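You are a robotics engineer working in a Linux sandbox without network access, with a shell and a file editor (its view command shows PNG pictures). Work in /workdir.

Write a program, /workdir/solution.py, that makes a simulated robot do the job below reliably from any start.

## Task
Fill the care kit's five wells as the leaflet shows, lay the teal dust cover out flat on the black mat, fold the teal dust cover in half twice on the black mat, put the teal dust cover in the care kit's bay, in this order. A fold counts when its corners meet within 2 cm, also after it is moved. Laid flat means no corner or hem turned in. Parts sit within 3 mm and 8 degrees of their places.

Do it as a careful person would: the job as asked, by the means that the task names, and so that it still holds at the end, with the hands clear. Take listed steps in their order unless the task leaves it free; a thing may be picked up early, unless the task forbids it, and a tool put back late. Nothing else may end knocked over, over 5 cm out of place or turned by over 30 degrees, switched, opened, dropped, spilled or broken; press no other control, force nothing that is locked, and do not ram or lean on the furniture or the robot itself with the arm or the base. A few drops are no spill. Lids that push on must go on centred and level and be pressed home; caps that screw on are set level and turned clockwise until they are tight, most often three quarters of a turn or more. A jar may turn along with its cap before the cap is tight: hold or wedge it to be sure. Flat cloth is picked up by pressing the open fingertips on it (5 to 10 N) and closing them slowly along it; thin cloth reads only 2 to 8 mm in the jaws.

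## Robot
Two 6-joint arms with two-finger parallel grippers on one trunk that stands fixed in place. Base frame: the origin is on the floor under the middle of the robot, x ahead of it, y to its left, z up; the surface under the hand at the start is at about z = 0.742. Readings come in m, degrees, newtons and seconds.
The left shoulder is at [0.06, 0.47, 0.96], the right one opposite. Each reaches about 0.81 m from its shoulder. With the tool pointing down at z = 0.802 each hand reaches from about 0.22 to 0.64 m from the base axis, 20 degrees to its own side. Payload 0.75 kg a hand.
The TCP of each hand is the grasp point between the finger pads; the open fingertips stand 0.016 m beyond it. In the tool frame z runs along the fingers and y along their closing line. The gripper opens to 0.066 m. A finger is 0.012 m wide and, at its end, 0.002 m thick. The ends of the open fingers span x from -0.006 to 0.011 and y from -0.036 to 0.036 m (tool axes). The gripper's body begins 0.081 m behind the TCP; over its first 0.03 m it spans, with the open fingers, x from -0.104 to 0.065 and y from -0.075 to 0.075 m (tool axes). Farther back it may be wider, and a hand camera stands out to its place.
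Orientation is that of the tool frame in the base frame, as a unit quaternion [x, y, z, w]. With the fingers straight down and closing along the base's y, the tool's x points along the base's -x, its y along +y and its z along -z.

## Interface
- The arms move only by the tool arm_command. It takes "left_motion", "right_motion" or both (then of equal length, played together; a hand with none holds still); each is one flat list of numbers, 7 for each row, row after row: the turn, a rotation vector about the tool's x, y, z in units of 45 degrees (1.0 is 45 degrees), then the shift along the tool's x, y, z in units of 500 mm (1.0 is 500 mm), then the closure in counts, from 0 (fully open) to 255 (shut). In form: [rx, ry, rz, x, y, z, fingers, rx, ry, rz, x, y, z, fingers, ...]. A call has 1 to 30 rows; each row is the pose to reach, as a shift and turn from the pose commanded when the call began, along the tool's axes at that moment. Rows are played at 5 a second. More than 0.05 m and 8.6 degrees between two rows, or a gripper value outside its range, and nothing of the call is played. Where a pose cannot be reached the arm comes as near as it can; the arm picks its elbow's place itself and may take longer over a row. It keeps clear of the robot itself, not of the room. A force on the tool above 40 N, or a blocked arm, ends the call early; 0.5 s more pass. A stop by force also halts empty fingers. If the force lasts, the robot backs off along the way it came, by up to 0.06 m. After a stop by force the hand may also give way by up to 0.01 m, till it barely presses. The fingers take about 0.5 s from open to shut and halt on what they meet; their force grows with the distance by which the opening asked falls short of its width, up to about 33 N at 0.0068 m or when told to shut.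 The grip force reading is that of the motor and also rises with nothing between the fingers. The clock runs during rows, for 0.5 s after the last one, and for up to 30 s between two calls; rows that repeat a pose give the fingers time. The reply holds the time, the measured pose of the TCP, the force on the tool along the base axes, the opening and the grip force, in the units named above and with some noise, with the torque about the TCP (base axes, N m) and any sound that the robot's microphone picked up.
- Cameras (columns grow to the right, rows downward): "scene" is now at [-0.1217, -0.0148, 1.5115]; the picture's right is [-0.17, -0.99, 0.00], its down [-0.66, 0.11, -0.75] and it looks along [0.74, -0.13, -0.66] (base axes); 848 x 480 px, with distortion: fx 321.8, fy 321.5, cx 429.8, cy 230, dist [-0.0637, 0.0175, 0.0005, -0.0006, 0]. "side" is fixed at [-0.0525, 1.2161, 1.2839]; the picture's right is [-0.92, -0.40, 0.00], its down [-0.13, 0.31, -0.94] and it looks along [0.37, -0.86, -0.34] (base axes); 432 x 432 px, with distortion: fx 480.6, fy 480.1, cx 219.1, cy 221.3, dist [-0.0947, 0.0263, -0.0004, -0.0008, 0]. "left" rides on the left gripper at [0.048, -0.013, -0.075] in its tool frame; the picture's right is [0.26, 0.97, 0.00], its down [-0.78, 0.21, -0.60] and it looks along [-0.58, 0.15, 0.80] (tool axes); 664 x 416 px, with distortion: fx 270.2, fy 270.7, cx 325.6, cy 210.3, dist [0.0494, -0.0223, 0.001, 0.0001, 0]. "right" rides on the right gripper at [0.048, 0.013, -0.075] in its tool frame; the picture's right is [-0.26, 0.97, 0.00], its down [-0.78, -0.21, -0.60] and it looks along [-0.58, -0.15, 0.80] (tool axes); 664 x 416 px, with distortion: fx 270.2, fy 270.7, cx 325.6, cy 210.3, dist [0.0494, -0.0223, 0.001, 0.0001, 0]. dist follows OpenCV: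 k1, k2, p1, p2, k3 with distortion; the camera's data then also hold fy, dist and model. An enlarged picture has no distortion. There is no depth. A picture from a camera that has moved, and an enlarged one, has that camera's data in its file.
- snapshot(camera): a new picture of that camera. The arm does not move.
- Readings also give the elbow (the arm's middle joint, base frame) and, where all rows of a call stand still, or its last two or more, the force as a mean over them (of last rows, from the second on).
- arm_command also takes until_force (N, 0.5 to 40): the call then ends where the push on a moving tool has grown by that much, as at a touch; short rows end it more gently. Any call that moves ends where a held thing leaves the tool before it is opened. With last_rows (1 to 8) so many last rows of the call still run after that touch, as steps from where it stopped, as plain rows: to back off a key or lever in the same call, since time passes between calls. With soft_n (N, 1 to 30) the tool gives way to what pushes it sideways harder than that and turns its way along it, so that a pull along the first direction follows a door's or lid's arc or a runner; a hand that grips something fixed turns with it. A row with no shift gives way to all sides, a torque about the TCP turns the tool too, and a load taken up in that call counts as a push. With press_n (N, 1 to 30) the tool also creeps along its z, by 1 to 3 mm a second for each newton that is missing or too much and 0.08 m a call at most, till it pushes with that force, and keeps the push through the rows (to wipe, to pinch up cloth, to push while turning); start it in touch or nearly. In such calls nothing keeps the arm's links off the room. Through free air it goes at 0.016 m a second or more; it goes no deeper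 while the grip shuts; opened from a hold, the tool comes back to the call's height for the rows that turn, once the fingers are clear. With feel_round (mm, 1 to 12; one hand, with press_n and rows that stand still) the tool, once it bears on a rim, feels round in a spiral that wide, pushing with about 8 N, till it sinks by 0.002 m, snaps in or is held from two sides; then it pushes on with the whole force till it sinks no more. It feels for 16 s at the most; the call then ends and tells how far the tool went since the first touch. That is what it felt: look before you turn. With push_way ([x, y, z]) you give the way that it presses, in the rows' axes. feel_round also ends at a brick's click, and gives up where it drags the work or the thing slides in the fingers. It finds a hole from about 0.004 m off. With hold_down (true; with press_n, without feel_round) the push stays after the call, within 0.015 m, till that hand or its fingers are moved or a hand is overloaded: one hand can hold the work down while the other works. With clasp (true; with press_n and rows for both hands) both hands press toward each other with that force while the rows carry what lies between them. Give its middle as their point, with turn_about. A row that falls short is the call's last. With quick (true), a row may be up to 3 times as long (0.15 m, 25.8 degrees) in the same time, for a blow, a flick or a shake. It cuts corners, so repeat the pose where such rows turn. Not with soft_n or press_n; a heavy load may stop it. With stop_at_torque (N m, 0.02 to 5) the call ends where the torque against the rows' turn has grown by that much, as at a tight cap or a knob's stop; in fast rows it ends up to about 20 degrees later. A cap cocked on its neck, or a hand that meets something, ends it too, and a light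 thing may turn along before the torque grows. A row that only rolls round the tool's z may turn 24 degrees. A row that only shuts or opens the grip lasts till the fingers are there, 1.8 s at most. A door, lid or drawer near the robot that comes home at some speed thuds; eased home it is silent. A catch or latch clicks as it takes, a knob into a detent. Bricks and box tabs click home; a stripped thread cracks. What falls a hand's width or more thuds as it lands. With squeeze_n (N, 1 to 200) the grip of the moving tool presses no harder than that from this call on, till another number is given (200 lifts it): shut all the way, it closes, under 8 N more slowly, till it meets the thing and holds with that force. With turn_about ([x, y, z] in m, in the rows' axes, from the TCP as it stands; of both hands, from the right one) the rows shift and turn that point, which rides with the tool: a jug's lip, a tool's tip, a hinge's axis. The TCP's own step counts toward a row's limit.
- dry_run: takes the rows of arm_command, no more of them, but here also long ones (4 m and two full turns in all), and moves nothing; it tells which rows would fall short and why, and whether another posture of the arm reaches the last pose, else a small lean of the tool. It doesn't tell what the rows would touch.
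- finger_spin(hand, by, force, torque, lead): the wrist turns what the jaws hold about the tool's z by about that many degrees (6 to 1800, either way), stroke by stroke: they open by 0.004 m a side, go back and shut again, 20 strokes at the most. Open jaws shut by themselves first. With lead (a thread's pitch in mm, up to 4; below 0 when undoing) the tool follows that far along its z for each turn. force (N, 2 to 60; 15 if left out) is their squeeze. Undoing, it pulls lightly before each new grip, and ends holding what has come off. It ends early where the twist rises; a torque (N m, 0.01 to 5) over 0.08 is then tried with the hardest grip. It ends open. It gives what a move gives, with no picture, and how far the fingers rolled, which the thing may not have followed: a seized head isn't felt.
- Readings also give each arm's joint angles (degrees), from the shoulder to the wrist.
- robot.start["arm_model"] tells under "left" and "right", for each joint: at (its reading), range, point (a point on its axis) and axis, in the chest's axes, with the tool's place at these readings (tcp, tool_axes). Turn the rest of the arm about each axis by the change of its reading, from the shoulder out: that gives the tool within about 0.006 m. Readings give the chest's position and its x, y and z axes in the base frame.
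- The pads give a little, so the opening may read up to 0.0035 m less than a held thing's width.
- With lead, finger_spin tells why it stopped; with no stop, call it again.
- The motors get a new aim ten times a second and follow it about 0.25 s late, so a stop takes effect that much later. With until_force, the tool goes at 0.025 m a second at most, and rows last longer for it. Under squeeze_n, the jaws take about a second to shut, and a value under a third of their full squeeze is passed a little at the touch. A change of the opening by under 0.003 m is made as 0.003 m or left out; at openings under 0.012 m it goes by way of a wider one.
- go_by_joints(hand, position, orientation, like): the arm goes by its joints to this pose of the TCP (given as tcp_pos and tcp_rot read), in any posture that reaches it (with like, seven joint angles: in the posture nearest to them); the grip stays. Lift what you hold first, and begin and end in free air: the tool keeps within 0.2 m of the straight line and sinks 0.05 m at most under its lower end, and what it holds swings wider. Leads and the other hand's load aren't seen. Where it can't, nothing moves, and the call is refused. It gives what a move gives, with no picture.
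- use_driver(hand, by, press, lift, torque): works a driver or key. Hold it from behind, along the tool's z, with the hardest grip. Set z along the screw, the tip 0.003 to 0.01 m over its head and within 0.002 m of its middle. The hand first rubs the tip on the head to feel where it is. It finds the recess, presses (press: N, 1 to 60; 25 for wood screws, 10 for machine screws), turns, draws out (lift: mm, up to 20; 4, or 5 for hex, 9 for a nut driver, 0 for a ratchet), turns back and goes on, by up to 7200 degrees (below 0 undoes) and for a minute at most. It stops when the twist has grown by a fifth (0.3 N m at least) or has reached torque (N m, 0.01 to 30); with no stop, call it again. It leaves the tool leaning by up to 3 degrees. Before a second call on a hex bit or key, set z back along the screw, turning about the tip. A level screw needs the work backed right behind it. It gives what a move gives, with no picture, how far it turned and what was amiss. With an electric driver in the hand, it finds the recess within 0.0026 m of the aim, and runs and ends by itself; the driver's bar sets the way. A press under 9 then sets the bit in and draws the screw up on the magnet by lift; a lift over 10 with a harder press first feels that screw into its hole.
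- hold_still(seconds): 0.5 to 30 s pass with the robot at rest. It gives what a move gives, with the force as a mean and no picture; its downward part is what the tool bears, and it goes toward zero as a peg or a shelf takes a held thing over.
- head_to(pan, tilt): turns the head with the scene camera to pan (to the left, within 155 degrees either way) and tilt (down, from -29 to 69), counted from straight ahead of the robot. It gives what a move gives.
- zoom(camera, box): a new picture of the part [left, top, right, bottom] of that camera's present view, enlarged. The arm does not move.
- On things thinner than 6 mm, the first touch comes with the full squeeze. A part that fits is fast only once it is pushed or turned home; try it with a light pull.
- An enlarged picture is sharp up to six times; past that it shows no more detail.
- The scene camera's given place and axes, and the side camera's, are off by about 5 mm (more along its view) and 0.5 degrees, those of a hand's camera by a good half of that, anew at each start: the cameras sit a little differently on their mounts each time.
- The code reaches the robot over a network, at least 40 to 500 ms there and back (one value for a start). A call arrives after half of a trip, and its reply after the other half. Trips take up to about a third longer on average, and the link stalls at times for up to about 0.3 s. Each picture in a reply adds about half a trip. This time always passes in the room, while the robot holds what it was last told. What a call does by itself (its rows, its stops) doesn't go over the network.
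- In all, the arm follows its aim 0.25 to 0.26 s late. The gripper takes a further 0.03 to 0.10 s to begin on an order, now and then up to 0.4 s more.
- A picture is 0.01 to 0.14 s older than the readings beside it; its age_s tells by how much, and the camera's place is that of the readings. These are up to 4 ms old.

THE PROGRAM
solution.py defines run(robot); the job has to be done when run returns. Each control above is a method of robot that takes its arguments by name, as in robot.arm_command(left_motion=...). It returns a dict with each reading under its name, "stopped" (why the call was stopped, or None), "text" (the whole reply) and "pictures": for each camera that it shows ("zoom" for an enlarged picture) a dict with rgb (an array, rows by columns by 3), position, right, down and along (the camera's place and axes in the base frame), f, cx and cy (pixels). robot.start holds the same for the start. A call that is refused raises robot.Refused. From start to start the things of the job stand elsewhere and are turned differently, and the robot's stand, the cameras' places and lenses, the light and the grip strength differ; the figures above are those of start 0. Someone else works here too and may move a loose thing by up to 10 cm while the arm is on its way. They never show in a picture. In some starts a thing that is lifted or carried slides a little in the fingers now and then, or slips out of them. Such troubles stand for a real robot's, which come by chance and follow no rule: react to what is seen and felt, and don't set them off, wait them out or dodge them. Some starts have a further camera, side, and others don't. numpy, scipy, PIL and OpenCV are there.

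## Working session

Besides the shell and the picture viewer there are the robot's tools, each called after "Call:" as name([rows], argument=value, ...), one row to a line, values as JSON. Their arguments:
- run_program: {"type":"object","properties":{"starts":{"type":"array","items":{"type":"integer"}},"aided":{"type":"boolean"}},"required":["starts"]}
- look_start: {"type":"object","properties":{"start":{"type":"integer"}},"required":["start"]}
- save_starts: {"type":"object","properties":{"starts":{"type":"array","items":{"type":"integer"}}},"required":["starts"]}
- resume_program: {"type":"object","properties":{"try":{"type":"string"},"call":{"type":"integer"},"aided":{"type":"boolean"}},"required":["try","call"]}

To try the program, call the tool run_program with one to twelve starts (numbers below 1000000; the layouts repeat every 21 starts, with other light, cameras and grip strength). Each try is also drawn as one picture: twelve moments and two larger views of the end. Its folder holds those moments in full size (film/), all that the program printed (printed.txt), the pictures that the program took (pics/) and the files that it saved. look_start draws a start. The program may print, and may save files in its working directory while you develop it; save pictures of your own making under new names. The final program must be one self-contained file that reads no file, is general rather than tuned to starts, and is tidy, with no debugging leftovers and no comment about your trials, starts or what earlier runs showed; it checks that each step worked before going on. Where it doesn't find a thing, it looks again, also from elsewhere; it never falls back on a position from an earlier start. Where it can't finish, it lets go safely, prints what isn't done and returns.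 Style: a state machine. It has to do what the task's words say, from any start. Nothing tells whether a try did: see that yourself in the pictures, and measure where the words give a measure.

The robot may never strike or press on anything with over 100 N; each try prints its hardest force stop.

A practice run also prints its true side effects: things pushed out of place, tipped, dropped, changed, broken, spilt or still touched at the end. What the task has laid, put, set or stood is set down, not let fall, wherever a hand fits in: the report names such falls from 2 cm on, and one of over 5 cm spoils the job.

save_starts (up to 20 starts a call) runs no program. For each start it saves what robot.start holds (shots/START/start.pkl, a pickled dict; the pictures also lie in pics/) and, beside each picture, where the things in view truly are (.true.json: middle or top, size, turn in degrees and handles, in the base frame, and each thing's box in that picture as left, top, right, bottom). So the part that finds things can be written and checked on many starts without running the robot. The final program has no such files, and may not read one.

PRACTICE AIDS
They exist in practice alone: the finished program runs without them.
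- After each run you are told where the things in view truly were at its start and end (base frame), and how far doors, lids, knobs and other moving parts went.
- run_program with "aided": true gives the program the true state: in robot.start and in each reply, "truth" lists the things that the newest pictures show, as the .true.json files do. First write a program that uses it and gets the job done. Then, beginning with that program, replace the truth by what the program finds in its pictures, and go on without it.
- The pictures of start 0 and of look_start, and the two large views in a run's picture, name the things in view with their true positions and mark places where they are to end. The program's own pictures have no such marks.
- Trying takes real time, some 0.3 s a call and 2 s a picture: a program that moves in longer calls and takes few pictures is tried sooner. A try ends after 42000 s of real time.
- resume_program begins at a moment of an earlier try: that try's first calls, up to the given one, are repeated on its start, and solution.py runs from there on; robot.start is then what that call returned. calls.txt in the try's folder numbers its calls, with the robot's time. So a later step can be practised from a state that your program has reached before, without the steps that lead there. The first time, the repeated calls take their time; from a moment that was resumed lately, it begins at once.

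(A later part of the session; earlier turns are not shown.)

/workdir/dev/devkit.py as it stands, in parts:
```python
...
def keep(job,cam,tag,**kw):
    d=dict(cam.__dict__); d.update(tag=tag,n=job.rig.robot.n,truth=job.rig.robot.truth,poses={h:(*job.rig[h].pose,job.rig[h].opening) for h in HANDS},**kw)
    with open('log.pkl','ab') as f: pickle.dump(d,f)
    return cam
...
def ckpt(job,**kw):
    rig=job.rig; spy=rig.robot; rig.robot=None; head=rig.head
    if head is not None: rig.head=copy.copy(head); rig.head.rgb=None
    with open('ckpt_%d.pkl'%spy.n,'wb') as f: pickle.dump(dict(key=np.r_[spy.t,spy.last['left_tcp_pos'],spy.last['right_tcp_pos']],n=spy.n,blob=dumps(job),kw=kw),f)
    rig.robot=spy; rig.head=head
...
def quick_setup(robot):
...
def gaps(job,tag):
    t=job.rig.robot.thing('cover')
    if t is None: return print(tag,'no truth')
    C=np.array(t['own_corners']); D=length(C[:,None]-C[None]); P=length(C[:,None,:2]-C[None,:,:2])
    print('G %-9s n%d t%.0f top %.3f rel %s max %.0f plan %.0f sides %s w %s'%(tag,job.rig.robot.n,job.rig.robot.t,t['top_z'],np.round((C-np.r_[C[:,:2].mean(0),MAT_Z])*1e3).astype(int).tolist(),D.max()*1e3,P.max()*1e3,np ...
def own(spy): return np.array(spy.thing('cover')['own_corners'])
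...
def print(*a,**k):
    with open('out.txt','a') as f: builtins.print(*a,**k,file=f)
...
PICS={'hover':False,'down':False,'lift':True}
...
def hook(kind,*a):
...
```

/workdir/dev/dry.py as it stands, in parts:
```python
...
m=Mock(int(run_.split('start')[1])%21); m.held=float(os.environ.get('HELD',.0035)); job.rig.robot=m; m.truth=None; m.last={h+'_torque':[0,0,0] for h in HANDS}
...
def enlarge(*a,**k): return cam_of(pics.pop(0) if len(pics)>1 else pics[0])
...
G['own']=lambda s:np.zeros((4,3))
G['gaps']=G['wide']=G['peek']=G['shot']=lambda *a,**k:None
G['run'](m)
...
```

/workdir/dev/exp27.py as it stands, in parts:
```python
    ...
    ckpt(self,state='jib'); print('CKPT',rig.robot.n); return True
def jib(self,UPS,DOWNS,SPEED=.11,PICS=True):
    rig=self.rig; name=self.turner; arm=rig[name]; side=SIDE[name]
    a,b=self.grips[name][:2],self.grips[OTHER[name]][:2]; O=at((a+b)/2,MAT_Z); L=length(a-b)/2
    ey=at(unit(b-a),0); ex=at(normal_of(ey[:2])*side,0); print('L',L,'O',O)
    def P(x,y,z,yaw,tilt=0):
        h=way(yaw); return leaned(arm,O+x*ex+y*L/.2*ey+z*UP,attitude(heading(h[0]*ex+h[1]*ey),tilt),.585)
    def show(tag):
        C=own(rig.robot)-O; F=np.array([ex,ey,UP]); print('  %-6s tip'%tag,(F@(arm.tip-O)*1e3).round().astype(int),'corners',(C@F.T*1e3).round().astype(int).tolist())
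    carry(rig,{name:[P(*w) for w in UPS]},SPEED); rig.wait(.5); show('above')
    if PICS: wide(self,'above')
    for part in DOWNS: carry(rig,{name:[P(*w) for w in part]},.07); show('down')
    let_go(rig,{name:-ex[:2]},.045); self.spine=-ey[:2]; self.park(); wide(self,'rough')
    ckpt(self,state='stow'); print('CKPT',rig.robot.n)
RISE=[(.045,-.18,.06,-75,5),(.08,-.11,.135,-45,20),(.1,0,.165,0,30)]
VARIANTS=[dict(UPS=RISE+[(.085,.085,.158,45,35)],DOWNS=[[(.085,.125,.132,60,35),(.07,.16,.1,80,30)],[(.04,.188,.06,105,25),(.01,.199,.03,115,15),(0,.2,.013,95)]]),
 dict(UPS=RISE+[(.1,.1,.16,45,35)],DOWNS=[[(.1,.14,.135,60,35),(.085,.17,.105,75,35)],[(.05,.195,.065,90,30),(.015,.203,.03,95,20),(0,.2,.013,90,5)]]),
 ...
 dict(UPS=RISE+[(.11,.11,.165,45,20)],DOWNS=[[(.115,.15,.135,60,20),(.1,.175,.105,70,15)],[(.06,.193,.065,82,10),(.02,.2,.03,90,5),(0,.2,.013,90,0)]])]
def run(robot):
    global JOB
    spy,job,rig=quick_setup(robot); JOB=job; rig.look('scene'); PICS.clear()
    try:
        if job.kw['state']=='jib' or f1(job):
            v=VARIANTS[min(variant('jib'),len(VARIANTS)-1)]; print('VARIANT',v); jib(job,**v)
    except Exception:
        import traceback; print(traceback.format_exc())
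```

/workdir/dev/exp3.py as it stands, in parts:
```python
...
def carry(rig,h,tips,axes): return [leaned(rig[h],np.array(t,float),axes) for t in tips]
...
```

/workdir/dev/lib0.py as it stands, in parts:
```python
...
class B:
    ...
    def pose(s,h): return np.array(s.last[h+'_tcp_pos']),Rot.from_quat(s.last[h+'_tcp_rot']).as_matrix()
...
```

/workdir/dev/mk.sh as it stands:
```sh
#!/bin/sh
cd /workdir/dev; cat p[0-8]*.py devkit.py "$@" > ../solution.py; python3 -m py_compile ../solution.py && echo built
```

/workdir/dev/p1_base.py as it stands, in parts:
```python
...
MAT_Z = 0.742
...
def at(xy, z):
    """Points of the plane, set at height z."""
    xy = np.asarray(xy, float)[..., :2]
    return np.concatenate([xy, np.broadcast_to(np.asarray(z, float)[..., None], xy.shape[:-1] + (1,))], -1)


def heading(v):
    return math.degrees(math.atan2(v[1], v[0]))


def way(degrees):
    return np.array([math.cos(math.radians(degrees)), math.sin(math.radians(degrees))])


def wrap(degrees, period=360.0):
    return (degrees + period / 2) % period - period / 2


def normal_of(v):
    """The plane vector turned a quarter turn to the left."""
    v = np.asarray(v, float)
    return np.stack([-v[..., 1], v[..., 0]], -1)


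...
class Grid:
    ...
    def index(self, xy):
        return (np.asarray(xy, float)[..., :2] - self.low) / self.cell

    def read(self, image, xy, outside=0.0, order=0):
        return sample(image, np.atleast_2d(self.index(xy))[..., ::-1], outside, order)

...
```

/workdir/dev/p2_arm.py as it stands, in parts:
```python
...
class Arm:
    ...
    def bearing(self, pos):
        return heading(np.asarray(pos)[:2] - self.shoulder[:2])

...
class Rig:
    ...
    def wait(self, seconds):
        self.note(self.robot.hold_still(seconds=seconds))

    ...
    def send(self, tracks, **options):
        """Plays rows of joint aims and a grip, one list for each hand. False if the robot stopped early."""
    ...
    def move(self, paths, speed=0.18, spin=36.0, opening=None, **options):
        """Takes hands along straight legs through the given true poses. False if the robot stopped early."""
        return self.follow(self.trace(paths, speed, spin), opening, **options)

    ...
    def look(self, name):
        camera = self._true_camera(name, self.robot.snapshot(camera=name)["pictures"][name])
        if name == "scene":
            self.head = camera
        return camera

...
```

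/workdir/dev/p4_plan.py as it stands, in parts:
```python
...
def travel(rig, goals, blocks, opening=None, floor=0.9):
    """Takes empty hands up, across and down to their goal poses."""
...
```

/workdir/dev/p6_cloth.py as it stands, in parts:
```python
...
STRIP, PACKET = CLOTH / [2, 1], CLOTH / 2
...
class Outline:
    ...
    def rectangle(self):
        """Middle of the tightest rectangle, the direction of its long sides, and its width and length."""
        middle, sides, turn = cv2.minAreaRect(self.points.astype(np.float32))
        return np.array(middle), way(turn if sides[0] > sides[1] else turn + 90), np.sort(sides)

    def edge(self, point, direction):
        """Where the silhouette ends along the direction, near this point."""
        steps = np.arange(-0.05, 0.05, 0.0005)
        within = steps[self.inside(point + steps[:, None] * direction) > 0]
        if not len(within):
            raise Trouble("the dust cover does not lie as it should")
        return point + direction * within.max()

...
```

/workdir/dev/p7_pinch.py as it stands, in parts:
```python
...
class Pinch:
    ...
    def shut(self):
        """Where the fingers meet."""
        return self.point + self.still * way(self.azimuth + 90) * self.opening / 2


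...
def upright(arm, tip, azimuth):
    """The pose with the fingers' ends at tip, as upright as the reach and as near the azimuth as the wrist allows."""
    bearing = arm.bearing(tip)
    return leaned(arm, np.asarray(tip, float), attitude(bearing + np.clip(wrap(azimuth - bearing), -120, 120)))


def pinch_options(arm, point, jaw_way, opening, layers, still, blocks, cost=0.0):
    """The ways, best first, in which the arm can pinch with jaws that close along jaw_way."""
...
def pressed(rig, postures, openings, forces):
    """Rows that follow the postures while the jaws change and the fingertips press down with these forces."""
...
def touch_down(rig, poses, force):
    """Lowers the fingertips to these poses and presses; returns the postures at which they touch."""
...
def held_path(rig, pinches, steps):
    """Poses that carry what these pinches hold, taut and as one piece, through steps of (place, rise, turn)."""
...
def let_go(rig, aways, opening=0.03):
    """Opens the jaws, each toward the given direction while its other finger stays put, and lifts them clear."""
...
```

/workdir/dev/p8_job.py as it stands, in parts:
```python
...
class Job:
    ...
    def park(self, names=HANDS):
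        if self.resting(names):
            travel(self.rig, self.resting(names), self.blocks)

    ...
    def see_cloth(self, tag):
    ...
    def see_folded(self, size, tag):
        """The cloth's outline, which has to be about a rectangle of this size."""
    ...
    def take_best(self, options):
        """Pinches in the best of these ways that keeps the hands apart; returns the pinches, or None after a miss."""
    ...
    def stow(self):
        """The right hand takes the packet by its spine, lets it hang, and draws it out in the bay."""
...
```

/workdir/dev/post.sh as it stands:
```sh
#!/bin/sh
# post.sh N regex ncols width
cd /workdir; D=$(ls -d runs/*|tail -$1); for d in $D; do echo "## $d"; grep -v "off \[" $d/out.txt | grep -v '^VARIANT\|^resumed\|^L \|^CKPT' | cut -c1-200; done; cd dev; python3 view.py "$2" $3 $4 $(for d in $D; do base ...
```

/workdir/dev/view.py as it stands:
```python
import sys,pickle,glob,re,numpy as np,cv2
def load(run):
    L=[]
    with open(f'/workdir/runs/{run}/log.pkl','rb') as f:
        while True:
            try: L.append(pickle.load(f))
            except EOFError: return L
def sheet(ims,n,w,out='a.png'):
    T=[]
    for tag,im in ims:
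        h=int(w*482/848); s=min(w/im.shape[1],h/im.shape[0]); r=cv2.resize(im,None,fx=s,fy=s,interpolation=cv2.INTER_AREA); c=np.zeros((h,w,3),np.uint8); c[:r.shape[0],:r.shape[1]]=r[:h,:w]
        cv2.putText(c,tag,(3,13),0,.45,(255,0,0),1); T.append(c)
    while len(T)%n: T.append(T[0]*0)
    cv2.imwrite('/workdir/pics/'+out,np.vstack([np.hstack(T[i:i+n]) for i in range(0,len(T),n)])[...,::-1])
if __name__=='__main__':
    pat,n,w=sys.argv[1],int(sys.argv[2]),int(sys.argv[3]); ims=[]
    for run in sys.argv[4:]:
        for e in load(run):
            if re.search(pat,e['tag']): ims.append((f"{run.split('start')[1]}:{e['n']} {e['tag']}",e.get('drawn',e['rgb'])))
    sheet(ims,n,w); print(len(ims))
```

View /workdir/pics/a.png

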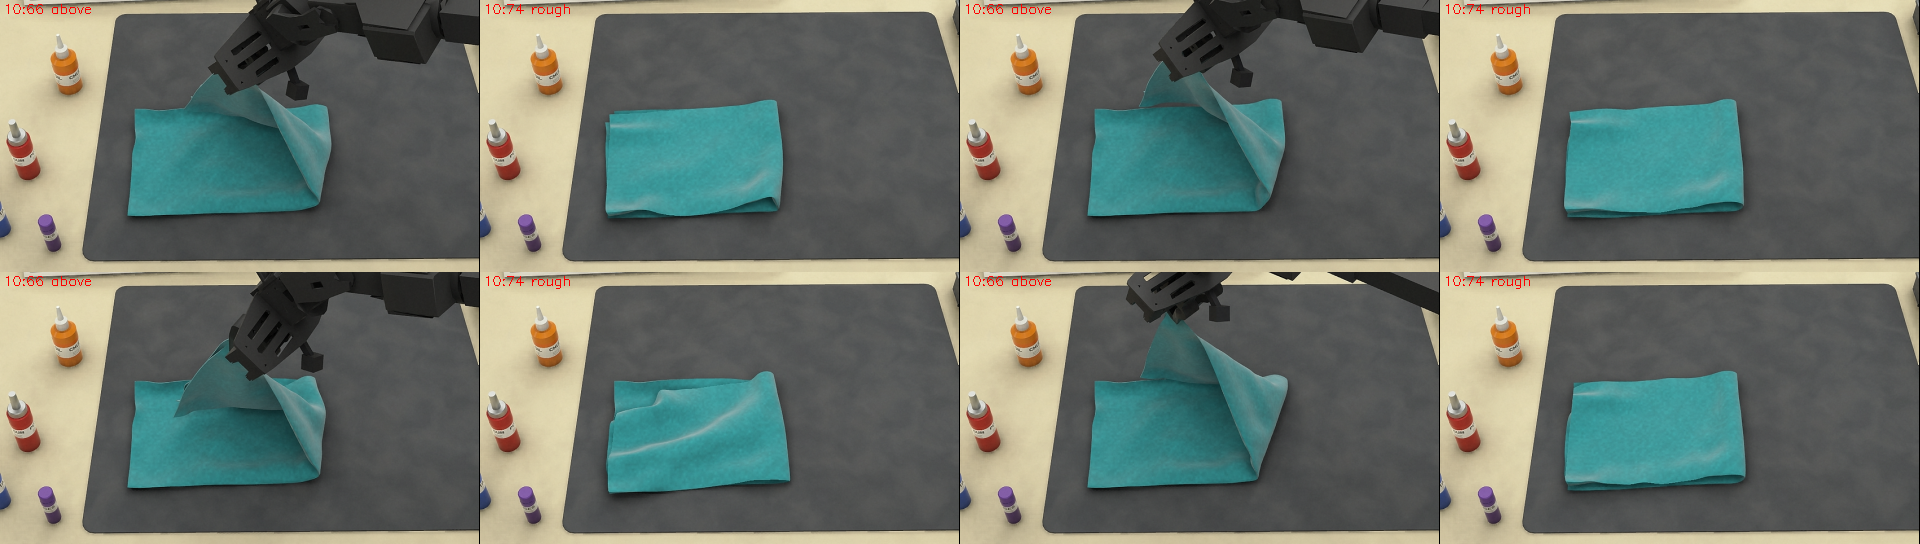

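```bash
cd /workdir/dev
python3 - <<'E'
s=open('exp27.py').read()
s=s.replace("def P(x,y,z,yaw,tilt=0):","def P(x,y,z,yaw,tilt=0,bank=0):").replace("h[1]*ey),tilt),.585)","h[1]*ey),tilt,bank*side),.585)")
s=s.replace("SPEED=.11,PICS=True","SPEED=.11,PICS=False,STOW=None")
s=s.replace("    ckpt(self,state='stow'); print('CKPT',rig.robot.n)\n","    ckpt(self,state='stow'); print('CKPT',rig.robot.n)\n    if STOW is not None: stow(self,**STOW)\n")
a=s.index('RISE=['); b=s.index('def run(')
s=s[:a]+'''def stow(self,HEM=0.0,opening=.06,inset=.008,drop=.205,LOW=False):
    rig,cloth=self.rig,self.see_folded(PACKET,'packet')
    middle, out, sides = cloth.rectangle(); out = out * np.sign(out @ self.spine)
    near = middle + out * (sides[1] / 2 - 0.04)
    near = np.mean([cloth.edge(near + way_out * sides[0] / 2, way_out) for way_out in (normal_of(out), -normal_of(out))], 0)
    spot = cloth.edge(near + 0.03 * out+[HEM,0], out)
    options = pinch_options(rig["right"], spot - out * (opening / 2 - inset), heading(out), opening, (4, 0), -1, self.blocks)
    pinches = self.take_best({"right": (plan for plan in options if abs(wrap(plan.azimuth - 20)) < 90)})
    if pinches is None: return
    gaps(self,'scooped'); keep(self,rig.look('right'),'scooped')
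    start, turn, bay = pinches["right"].shut(), -heading(out), self.kit.bay
    if LOW:
        x=bay[0]+HEM-.02; y=bay[1]
        carry(rig, held_path(rig, pinches, [(start+.01*out,.07,0),(start+[(x-start[0])*.4,-.07],.11,0),([x,y+.08],.125,0),([x,y],.125,0)]),.08); gaps(self,'over rim'); side_pic(self,'rim')
        carry(rig, held_path(rig, pinches, [([x,y-.045],.11,0),([x,y-.075],.07,0),([x,y-.085],.03,0),([x,y-.085],.008,0)]),.07); gaps(self,'laid')
        let_go(rig, {"right": np.zeros(2)}, 0.025)
    else:
        bay=bay+[0,HEM]
        carry(rig, held_path(rig, pinches, [(start - 0.04 * out, 0.09, 0), (start - 0.07 * out, drop + 0.05, 0), (start - 0.05 * out, drop + 0.1, 0), (bay + [-0.08, 0.12], drop + 0.1, turn), (bay - [0.11, 0], drop + 0.08, turn), (bay - [0.125, 0], drop + 0.03, turn)]), 0.12)
        rig.wait(1.0); gaps(self,'over bay'); side_pic(self,'hang')
        steps = ((-0.125, drop + 0.012), (-0.095, drop - 0.012), (-0.02, drop - 0.05), (0.045, 0.085), (0.075, 0.035), (0.08, 0.008))
        carry(rig, held_path(rig, pinches, [(bay + [ahead, 0], rise, turn) for ahead, rise in steps]), 0.07); gaps(self,'laid')
        let_go(rig, {"right": way(0)}, 0.04)
    self.park(); hook("bay", self)
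def side_pic(job,tag):
    C=own(job.rig.robot); t=job.rig['right'].tip; keep(job,job.rig.enlarge(np.vstack([C,t+[.1,.1,.02],t-[.1,.1,0],at(t,MAT_Z)])),tag)
RISE=[(.045,-.18,.06,-75,5),(.08,-.11,.135,-45,20),(.1,0,.165,0,30)]
END=[(.012,.193,.013,95)]
VARIANTS=[dict(UPS=RISE+[(.085,.082,.158,45,35)],DOWNS=[[(.087,.12,.132,60,35),(.075,.155,.1,80,30)],[(.05,.182,.06,105,25),(.022,.192,.03,115,15)]+END],STOW={}),
 dict(UPS=RISE+[(.085,.082,.158,45,40)],DOWNS=[[(.085,.12,.132,65,42,10),(.07,.155,.1,88,35,25)],[(.045,.182,.06,108,22,35),(.02,.192,.03,112,10,25)]+END],STOW=dict(HEM=.035)),
 dict(UPS=RISE+[(.085,.082,.158,45,45)],DOWNS=[[(.09,.12,.132,62,50),(.08,.153,.1,85,45)],[(.055,.18,.065,110,35,10),(.025,.191,.035,120,20,15)]+END],STOW=dict(LOW=True))]
'''+s[b:]
open('exp27.py','w').write(s)
E
rmdir cache/var_jib_*; ./mk.sh exp27.py; sed -i "s/^G\['gaps'\]=G\['wide'\]/G['gaps']=G['side_pic']=G['wide']/" dry.py; for v in 0 1 2; do VAR=$v python3 dry.py 043_start10 62 '039_start10:rough' 2>&1 | grep -E 'sim t|Error|Trouble|PINCH' | cut -c1-100; done
```

```text
built
  PINCH right cost 0.33 [ 0.4223 -0.0656] w 0.060 az 2 tilt 0 (0, 4) 1
sim t 64 calls 21 gap 34 between 100 minq5 0.57
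  PINCH right cost 0.30 [ 0.4573 -0.0646] w 0.060 az 2 tilt 0 (0, 4) 1
sim t 63 calls 21 gap 33 between 100 minq5 0.32
  PINCH right cost 0.33 [ 0.4223 -0.0656] w 0.060 az 2 tilt 0 (0, 4) 1
sim t 55 calls 19 gap 34 between 100 minq5 0.19
```

Call:
resume_program(try="043_start10", call=62, aided=true)

```text
start 10: the program ran to its end; ended at 234 s after 27 calls; force stops 0; side effects: none; picture: runs/051_start10/film.png
truly, at the start (base frame, m): small grease tub middle [0.395, 0.421, 0.764], turned -59.0 degrees; oil dropper bottle middle [0.548, 0.208, 0.789], turned -84.0 degrees; spare tap tube middle [0.321, 0.266, 0.784], turned -54.0 degrees; push grease gun middle [0.402, 0.249, 0.789], turned 126.0 degrees; fuse vial middle [0.3, 0.203, 0.768], turned -14.0 degrees; teal dust cover middle [0.534, -0.094, 0.767], its own corners [[0.539, -0.053, 0.748], [0.649, -0.088, 0.743], [0.49, -0.056, 0.779], [0.368, -0.116, 0.743]], 20% lying open; black mat top [0.48, -0.08, 0.742], turned -90.0 degrees; care kit's bay top [0.515, -0.475, 0.744], turned -90.0 degrees; care kit case middle [0.482, -0.475, 0.757], turned -90.0 degrees
truly, at the end (base frame, m): small grease tub middle [0.395, 0.421, 0.764], turned -59.0 degrees; oil dropper bottle middle [0.541, 0.218, 0.789], turned -85.0 degrees; spare tap tube middle [0.321, 0.266, 0.784], turned -54.0 degrees; push grease gun middle [0.402, 0.249, 0.789], turned 126.0 degrees; fuse vial middle [0.3, 0.203, 0.768], turned -14.0 degrees; teal dust cover middle [0.535, -0.482, 0.751], its own corners [[0.463, -0.416, 0.745], [0.429, -0.41, 0.76], [0.432, -0.425, 0.761], [0.44, -0.417, 0.77]], 25% lying open; black mat top [0.48, -0.08, 0.742], turned -90.0 degrees; care kit's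 bay top [0.515, -0.475, 0.744], turned -90.0 degrees; care kit case middle [0.482, -0.475, 0.757], turned -90.0 degrees
```

Call:
resume_program(try="043_start10", call=62, aided=true)

```text
start 10: the program ran to its end; ended at 228 s after 27 calls; force stops 0; side effects: none; picture: runs/052_start10/film.png
truly, at the start (base frame, m): small grease tub middle [0.395, 0.421, 0.764], turned -59.0 degrees; oil dropper bottle middle [0.548, 0.208, 0.789], turned -84.0 degrees; spare tap tube middle [0.321, 0.266, 0.784], turned -54.0 degrees; push grease gun middle [0.402, 0.249, 0.789], turned 126.0 degrees; fuse vial middle [0.3, 0.203, 0.768], turned -14.0 degrees; teal dust cover middle [0.534, -0.094, 0.767], its own corners [[0.539, -0.053, 0.748], [0.649, -0.088, 0.743], [0.49, -0.056, 0.779], [0.368, -0.116, 0.743]], 20% lying open; black mat top [0.48, -0.08, 0.742], turned -90.0 degrees; care kit's bay top [0.515, -0.475, 0.744], turned -90.0 degrees; care kit case middle [0.482, -0.475, 0.757], turned -90.0 degrees
truly, at the end (base frame, m): small grease tub middle [0.395, 0.421, 0.764], turned -59.0 degrees; oil dropper bottle middle [0.541, 0.218, 0.789], turned -85.0 degrees; spare tap tube middle [0.321, 0.266, 0.784], turned -54.0 degrees; push grease gun middle [0.402, 0.249, 0.789], turned 126.0 degrees; fuse vial middle [0.3, 0.203, 0.768], turned -14.0 degrees; teal dust cover middle [0.519, -0.454, 0.757], its own corners [[0.445, -0.403, 0.745], [0.428, -0.378, 0.749], [0.45, -0.397, 0.747], [0.437, -0.381, 0.764]], 21% lying open; black mat top [0.48, -0.08, 0.742], turned -90.0 degrees; care kit's bay top [0.515, -0.475, 0.744], turned -90.0 degrees; care kit case middle [0.482, -0.475, 0.757], turned -90.0 degrees
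```

Call:
resume_program(try="043_start10", call=62, aided=true)

```text
start 10: the program ran to its end; ended at 221 s after 26 calls; force stops 0; side effects: none; picture: runs/053_start10/film.png
truly, at the start (base frame, m): small grease tub middle [0.395, 0.421, 0.764], turned -59.0 degrees; oil dropper bottle middle [0.548, 0.208, 0.789], turned -84.0 degrees; spare tap tube middle [0.321, 0.266, 0.784], turned -54.0 degrees; push grease gun middle [0.402, 0.249, 0.789], turned 126.0 degrees; fuse vial middle [0.3, 0.203, 0.768], turned -14.0 degrees; teal dust cover middle [0.534, -0.094, 0.767], its own corners [[0.539, -0.053, 0.748], [0.649, -0.088, 0.743], [0.49, -0.056, 0.779], [0.368, -0.116, 0.743]], 20% lying open; black mat top [0.48, -0.08, 0.742], turned -90.0 degrees; care kit's bay top [0.515, -0.475, 0.744], turned -90.0 degrees; care kit case middle [0.482, -0.475, 0.757], turned -90.0 degrees
truly, at the end (base frame, m): small grease tub middle [0.395, 0.421, 0.764], turned -59.0 degrees; oil dropper bottle middle [0.541, 0.218, 0.789], turned -85.0 degrees; spare tap tube middle [0.321, 0.266, 0.784], turned -54.0 degrees; push grease gun middle [0.402, 0.249, 0.789], turned 126.0 degrees; fuse vial middle [0.3, 0.203, 0.768], turned -14.0 degrees; teal dust cover middle [0.494, -0.494, 0.75], its own corners [[0.57, -0.386, 0.745], [0.555, -0.392, 0.769], [0.555, -0.428, 0.748], [0.57, -0.412, 0.774]], 25% lying open; black mat top [0.48, -0.08, 0.742], turned -90.0 degrees; care kit's bay top [0.515, -0.475, 0.744], turned -90.0 degrees; care kit case middle [0.482, -0.475, 0.757], turned -90.0 degrees
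```

```bash
/workdir/dev/post.sh 3 'rough|scooped|hang|rim|bay' 4 480 | grep -v '^SEE\|^BAY\|rect\|G packet\|G above'
```

```text
## runs/051_start10
  above  tip [ 85  83 155] corners [[143, 211, 1], [138, 210, 18], [114, 145, 36], [134, 138, 40]]
  down   tip [ 73 155  96] corners [[143, 211, 1], [139, 211, 18], [132, 159, 5], [139, 160, 15]]
  down   tip [ 14 194  16] corners [[143, 211, 1], [142, 212, 12], [136, 204, 9], [143, 201, 20]]
G rough     n73 t186 top 0.772 rel [[2, 4, 1], [1, 5, 12], [-5, -4, 9], [2, -6, 20]] max 21 plan 11 sides [11 11 13 21] w [50.3, 45.2]
  PINCH right cost 0.34 [ 0.4216 -0.0627] w 0.060 az 1 tilt 0 (0, 4) 1
G scooped   n79 t206 top 0.811 rel [[2, 5, 1], [1, 6, 12], [-5, -4, 9], [2, -6, 21]] max 23 plan 12 sides [11 12 14 23] w [50.3, 3.4]
G over bay  n83 t217 top 1.009 rel [[25, -6, 31], [-4, 9, 38], [-4, -4, 50], [-18, 1, 62]] max 53 plan 43 sides [33 17 19 53] w [50.3, 3.4]
G laid      n85 t223 top 0.788 rel [[22, 1, 3], [-12, 7, 21], [-9, -7, 20], [-1, 0, 29]] max 39 plan 35 sides [39 14 14 35] w [50.3, 3.7]
G bay       n89 t233 top 0.779 rel [[22, 1, 3], [-12, 7, 18], [-9, -8, 19], [-1, 0, 28]] max 38 plan 35 sides [38 15 14 34] w [50.3, 40.1]
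## runs/052_start10
  above  tip [ 85  83 155] corners [[143, 211, 1], [138, 210, 18], [111, 143, 38], [132, 139, 42]]
  down   tip [ 68 154  95] corners [[143, 211, 1], [141, 211, 12], [114, 166, 3], [153, 165, 6]]
  down   tip [ 13 194  16] corners [[143, 211, 1], [140, 212, 15], [117, 174, 3], [138, 201, 20]]
G rough     n73 t186 top 0.772 rel [[8, 12, 1], [5, 13, 14], [-18, -26, 3], [6, 1, 19]] max 47 plan 46 sides [13 47 40 21] w [50.3, 45.2]
  PINCH right cost 0.31 [ 0.4575 -0.0657] w 0.060 az 1 tilt 0 (0, 4) 1
G scooped   n79 t201 top 0.808 rel [[7, 13, 1], [5, 14, 12], [-19, -25, 3], [9, -1, 18]] max 47 plan 46 sides [11 47 40 22] w [50.3, 3.1]
G over bay  n83 t211 top 1.005 rel [[10, -17, 37], [4, 14, 55], [5, -6, 78], [-18, 10, 77]] max 55 plan 38 sides [36 30 27 55] w [50.3, 3.1]
G laid      n85 t217 top 0.780 rel [[6, -13, 3], [-12, 12, 8], [10, -7, 5], [-5, 6, 22]] max 31 plan 31 sides [31 29 26 29] w [50.3, 3.1]
G bay       n89 t227 top 0.790 rel [[5, -13, 3], [-12, 12, 7], [10, -7, 5], [-3, 9, 22]] max 30 plan 30 sides [30 29 27 30] w [50.3, 40.1]
## runs/053_start10
  above  tip [ 84  81 152] corners [[143, 211, 1], [138, 210, 18], [113, 141, 36], [136, 138, 42]]
  down   tip [ 79 153  96] corners [[143, 211, 1], [139, 210, 18], [123, 162, 4], [157, 151, 1]]
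  down   tip [ 14 194  16] corners [[143, 211, 1], [131, 212, 21], [124, 174, 4], [147, 195, 28]]
G rough     n73 t187 top 0.772 rel [[6, 14, 1], [-6, 13, 22], [-13, -24, 4], [12, -2, 27]] max 43 plan 42 sides [24 42 40 31] w [50.3, 45.2]
  PINCH right cost 0.35 [ 0.4231 -0.0639] w 0.060 az 1 tilt 0 (0, 4) 1
G scooped   n79 t202 top 0.811 rel [[6, 15, 1], [-6, 13, 23], [-13, -23, 4], [12, -3, 26]] max 43 plan 42 sides [25 41 39 31] w [50.3, 3.4]
G over rim  n82 t211 top 0.900 rel [[7, 10, 15], [-9, 18, 55], [-8, -22, 38], [11, -4, 61]] max 48 plan 40 sides [44 43 35 48] w [50.3, 3.4]
G laid      n84 t214 top 0.788 rel [[7, 18, 3], [-7, 12, 27], [-8, -24, 6], [7, -8, 32]] max 45 plan 45 sides [28 42 34 39] w [50.3, 3.4]
G bay       n88 t220 top 0.777 rel [[7, 18, 3], [-7, 12, 27], [-7, -24, 6], [7, -8, 32]] max 45 plan 45 sides [29 42 34 39] w [50.3, 25.2]
12
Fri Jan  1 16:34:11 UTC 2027
```

View /workdir/pics/a.png

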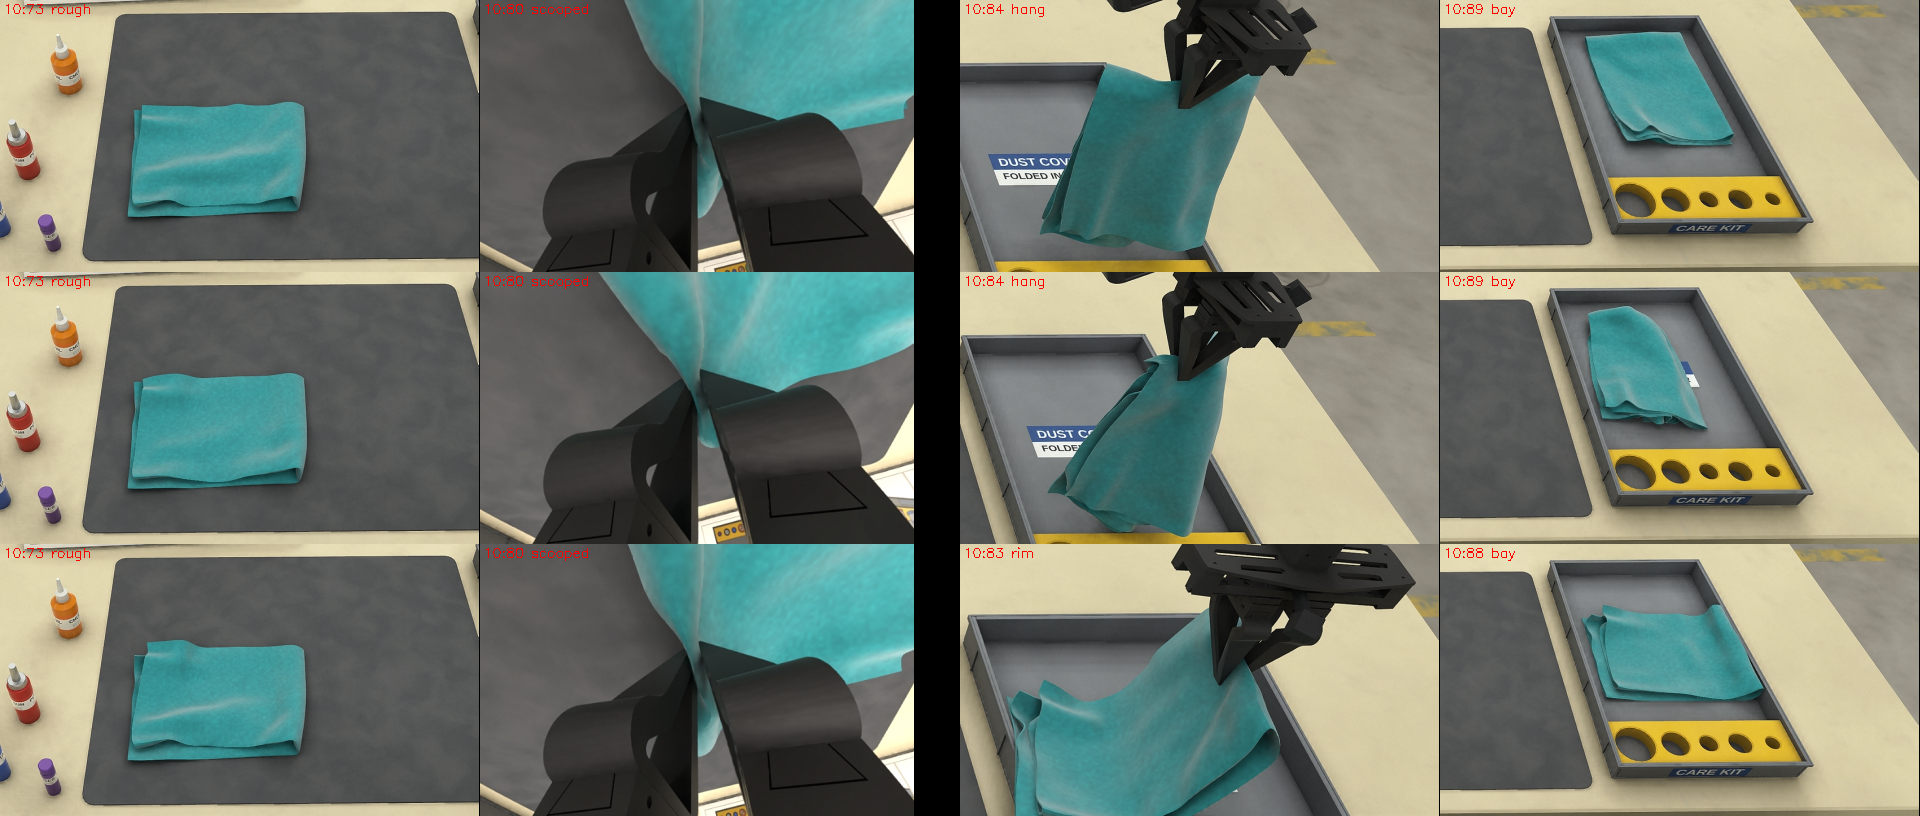

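```bash
cd /workdir/dev
cat > exp28.py <<'E'
def zs(job,tag): print('  %-10s'%tag,np.round((own(job.rig.robot)-[0,0,MAT_Z])*1e3).astype(int).tolist())
def run(robot):
    global JOB
    spy,job,rig=quick_setup(robot); JOB=job; rig.look('scene'); PICS.clear()
    try:
        cloth=job.see_cloth('inspect'); C=own(spy); m=C.mean(0); zs(job,'start')
        def close(k,tag): keep(job,rig.enlarge(np.array([C[k]+[.05,.05,0],C[k]-[.05,.05,0]])),tag+str(k))
        for k in (1,2,3): close(k,'before')
        for ks in ((1,2),(3,)):
            names={('left' if C[k][1]>m[1] else 'right'):k for k in ks}
            for inset,spread in ((.014,0),(.034,0),(.022,.022)):
                plans={}
                for h,k in names.items():
                    d=np.sign(m-C[k])[:2]/2**.5
                    plans[h]=next(pinch_options(rig[h],C[k][:2]+d*inset,heading(d)+90,.004,(1,1),0,job.blocks))
                travel(rig,{h:p.pose(.035) for h,p in plans.items()},job.blocks,0.0) if inset==.014 else rig.move({h:[p.pose(.03)] for h,p in plans.items()},opening=0.0)
                Q=touch_down(rig,{h:p.pose() for h,p in plans.items()},6)
                if spread: rig.send(pressed(rig,{h:[q]*5 for h,q in Q.items()},dict.fromkeys(Q,spread),(6,6)))
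                rig.move({h:[p.pose(.03)] for h,p in plans.items()},speed=.06); rig.look('scene'); zs(job,'%s %.3f'%(ks,inset))
            job.park()
        for k in (1,2,3): close(k,'after')
        zs(job,'end'); ckpt(job,state='fold_once'); print('CKPT',spy.n)
    except Exception:
        import traceback; print(traceback.format_exc())
E
./mk.sh exp28.py; sed -i "s/^G\['own'\]=.*/G['own']=lambda s:np.array(eval(os.environ.get('OWN','np.zeros((4,3))')))/" dry.py; OWN='[[0.331, 0.168, 0.745], [0.633, 0.16, 0.762], [0.631, -0.265, 0.754], [0.323, -0.269, 0.753]]' python3 dry.py 039_start10 46 '039_start10:inspect#46' 2>&1 | grep -E 'sim t|Error|Trouble|PINCH|line' | cut -c1-100
```

```text
built
  File "solution.py", line 2323, in run
  File "/workdir/dev/dry.py", line 20, in <module>
    print('sim t %.0f calls %d gap %.0f between %.0f minq5 %.2f'%(m.t,m.n,g*1e3,b*1e3,min(abs(r[h][4
ValueError: min() iterable argument is empty
```

Call:
resume_program(try="039_start10", call=46, aided=true)

```text
start 10: the program ran to its end; ended at 123 s after 5 calls; force stops 0; side effects: none; picture: runs/054_start10/film.png
truly, at the start (base frame, m): small grease tub middle [0.395, 0.421, 0.764], turned -59.0 degrees; oil dropper bottle middle [0.548, 0.208, 0.789], turned -84.0 degrees; spare tap tube middle [0.321, 0.266, 0.784], turned -54.0 degrees; push grease gun middle [0.402, 0.249, 0.789], turned 126.0 degrees; fuse vial middle [0.3, 0.203, 0.768], turned -14.0 degrees; teal dust cover middle [0.534, -0.094, 0.767], its own corners [[0.539, -0.053, 0.748], [0.649, -0.088, 0.743], [0.49, -0.056, 0.779], [0.368, -0.116, 0.743]], 20% lying open; black mat top [0.48, -0.08, 0.742], turned -90.0 degrees; care kit's bay top [0.515, -0.475, 0.744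], turned -90.0 degrees; care kit case middle [0.482, -0.475, 0.757], turned -90.0 degrees
truly, at the end (base frame, m): small grease tub middle [0.395, 0.421, 0.764], turned -59.0 degrees; oil dropper bottle middle [0.541, 0.218, 0.789], turned -85.0 degrees; spare tap tube middle [0.321, 0.266, 0.784], turned -54.0 degrees; push grease gun middle [0.402, 0.249, 0.789], turned 126.0 degrees; fuse vial middle [0.3, 0.203, 0.768], turned -14.0 degrees; teal dust cover middle [0.479, -0.05, 0.744], its own corners [[0.331, 0.168, 0.745], [0.633, 0.16, 0.762], [0.631, -0.265, 0.754], [0.323, -0.269, 0.753]], 98% lying open; black mat top [0.48, -0.08, 0.742], turned -90.0 degrees; care kit's bay top [0.515, -0.475, 0.744], turned -90.0 degrees; care kit case middle [0.482, -0.475, 0.757], turned -90.0 degrees
```

```bash
/workdir/dev/post.sh 1 'before|after' 3 450 | grep -v '^SEE\|^BAY\|rect\|G packet\|G above'
```

```text
## runs/054_start10
  start      [[331, 168, 3], [633, 160, 20], [631, -265, 12], [323, -269, 11]]
Traceback (most recent call last):
  File "solution.py", line 2323, in run
    plans[h]=next(pinch_options(rig[h],C[k][:2]+d*inset,heading(d)+90,.004,(1,1),0,job.blocks))
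             ~~~~^^^^^^^^^^^^^^^^^^^^^^^^^^^^^^^^^^^^^^^^^^^^^^^^^^^^^^^^^^^^^^^^^^^^^^^^^^^^^^
StopIteration

3
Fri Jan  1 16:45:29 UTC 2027
```

View /workdir/pics/a.png

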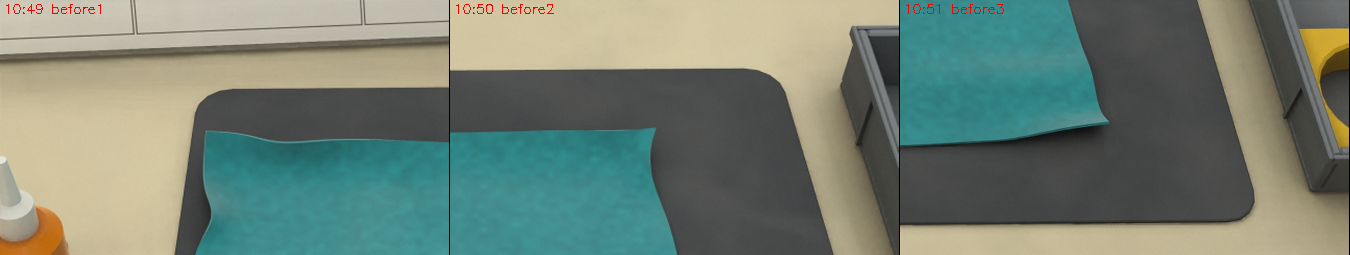

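```bash
cd /workdir/dev; python3 - <<'E'
s=open('exp28.py').read()
a=s.index("            for inset,spread"); b=s.index("            job.park()")
s=s[:a]+'''            for inset in (.012,.03,.05):
                P=lambda z:{h:upright(rig[h],at(C[k][:2]+np.sign(m-C[k])[:2]/2**.5*inset,MAT_Z+z),rig[h].bearing(C[k])) for h,k in names.items()}
                travel(rig,P(.04),job.blocks,0.0) if inset==.012 else rig.move({h:[p] for h,p in P(.035).items()},opening=0.0)
                touch_down(rig,P(.003),5)
                rig.move({h:[p] for h,p in P(.035).items()},speed=.06); rig.look('scene'); zs(job,'%s %.3f'%(ks,inset))
'''+s[b:]
open('exp28.py','w').write(s)
E
./mk.sh exp28.py; OWN='[[0.331, 0.168, 0.745], [0.633, 0.16, 0.762], [0.631, -0.265, 0.754], [0.323, -0.269, 0.753]]' python3 dry.py 039_start10 46 '039_start10:inspect#46' 2>&1 | grep -E 'sim t|Error|Trouble|PINCH|line' | cut -c1-100
```

```text
built
sim t 47 calls 20 gap 0 between 100 minq5 0.60
```

Call:
resume_program(try="039_start10", call=46, aided=true)

```text
start 10: the program ran to its end; ended at 172 s after 34 calls; force stops 0; side effects: none; picture: runs/055_start10/film.png
truly, at the start (base frame, m): small grease tub middle [0.395, 0.421, 0.764], turned -59.0 degrees; oil dropper bottle middle [0.548, 0.208, 0.789], turned -84.0 degrees; spare tap tube middle [0.321, 0.266, 0.784], turned -54.0 degrees; push grease gun middle [0.402, 0.249, 0.789], turned 126.0 degrees; fuse vial middle [0.3, 0.203, 0.768], turned -14.0 degrees; teal dust cover middle [0.534, -0.094, 0.767], its own corners [[0.539, -0.053, 0.748], [0.649, -0.088, 0.743], [0.49, -0.056, 0.779], [0.368, -0.116, 0.743]], 20% lying open; black mat top [0.48, -0.08, 0.742], turned -90.0 degrees; care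 kit's bay top [0.515, -0.475, 0.744], turned -90.0 degrees; care kit case middle [0.482, -0.475, 0.757], turned -90.0 degrees
truly, at the end (base frame, m): small grease tub middle [0.395, 0.421, 0.764], turned -59.0 degrees; oil dropper bottle middle [0.541, 0.218, 0.789], turned -85.0 degrees; spare tap tube middle [0.321, 0.266, 0.784], turned -54.0 degrees; push grease gun middle [0.402, 0.249, 0.789], turned 126.0 degrees; fuse vial middle [0.3, 0.203, 0.768], turned -14.0 degrees; teal dust cover middle [0.479, -0.05, 0.743], its own corners [[0.331, 0.168, 0.745], [0.636, 0.162, 0.755], [0.633, -0.266, 0.75], [0.321, -0.269, 0.75]], 98% lying open; black mat top [0.48, -0.08, 0.742], turned -90.0 degrees; care kit's bay top [0.515, -0.475, 0.744], turned -90.0 degrees; care kit case middle [0.482, -0.475, 0.757], turned -90.0 degrees
```

```bash
/workdir/dev/post.sh 1 'before|after' 3 450 | grep -v '^SEE\|^BAY\|rect\|G packet\|G above'
```

```text
## runs/055_start10
  start      [[331, 168, 3], [633, 160, 20], [631, -265, 12], [323, -269, 11]]
  (1, 2) 0.012 [[331, 168, 3], [636, 162, 13], [633, -266, 8], [323, -269, 11]]
  (1, 2) 0.030 [[331, 168, 3], [636, 162, 13], [633, -266, 8], [323, -269, 11]]
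  (1, 2) 0.050 [[331, 168, 3], [636, 162, 13], [633, -266, 8], [323, -269, 11]]
  (3,) 0.012 [[331, 168, 3], [636, 162, 13], [633, -266, 8], [321, -269, 8]]
  (3,) 0.030 [[331, 168, 3], [636, 162, 13], [633, -266, 8], [321, -269, 8]]
  (3,) 0.050 [[331, 168, 3], [636, 162, 13], [633, -266, 8], [321, -269, 8]]
  end        [[331, 168, 3], [636, 162, 13], [633, -266, 8], [321, -269, 8]]
6
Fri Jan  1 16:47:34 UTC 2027
```

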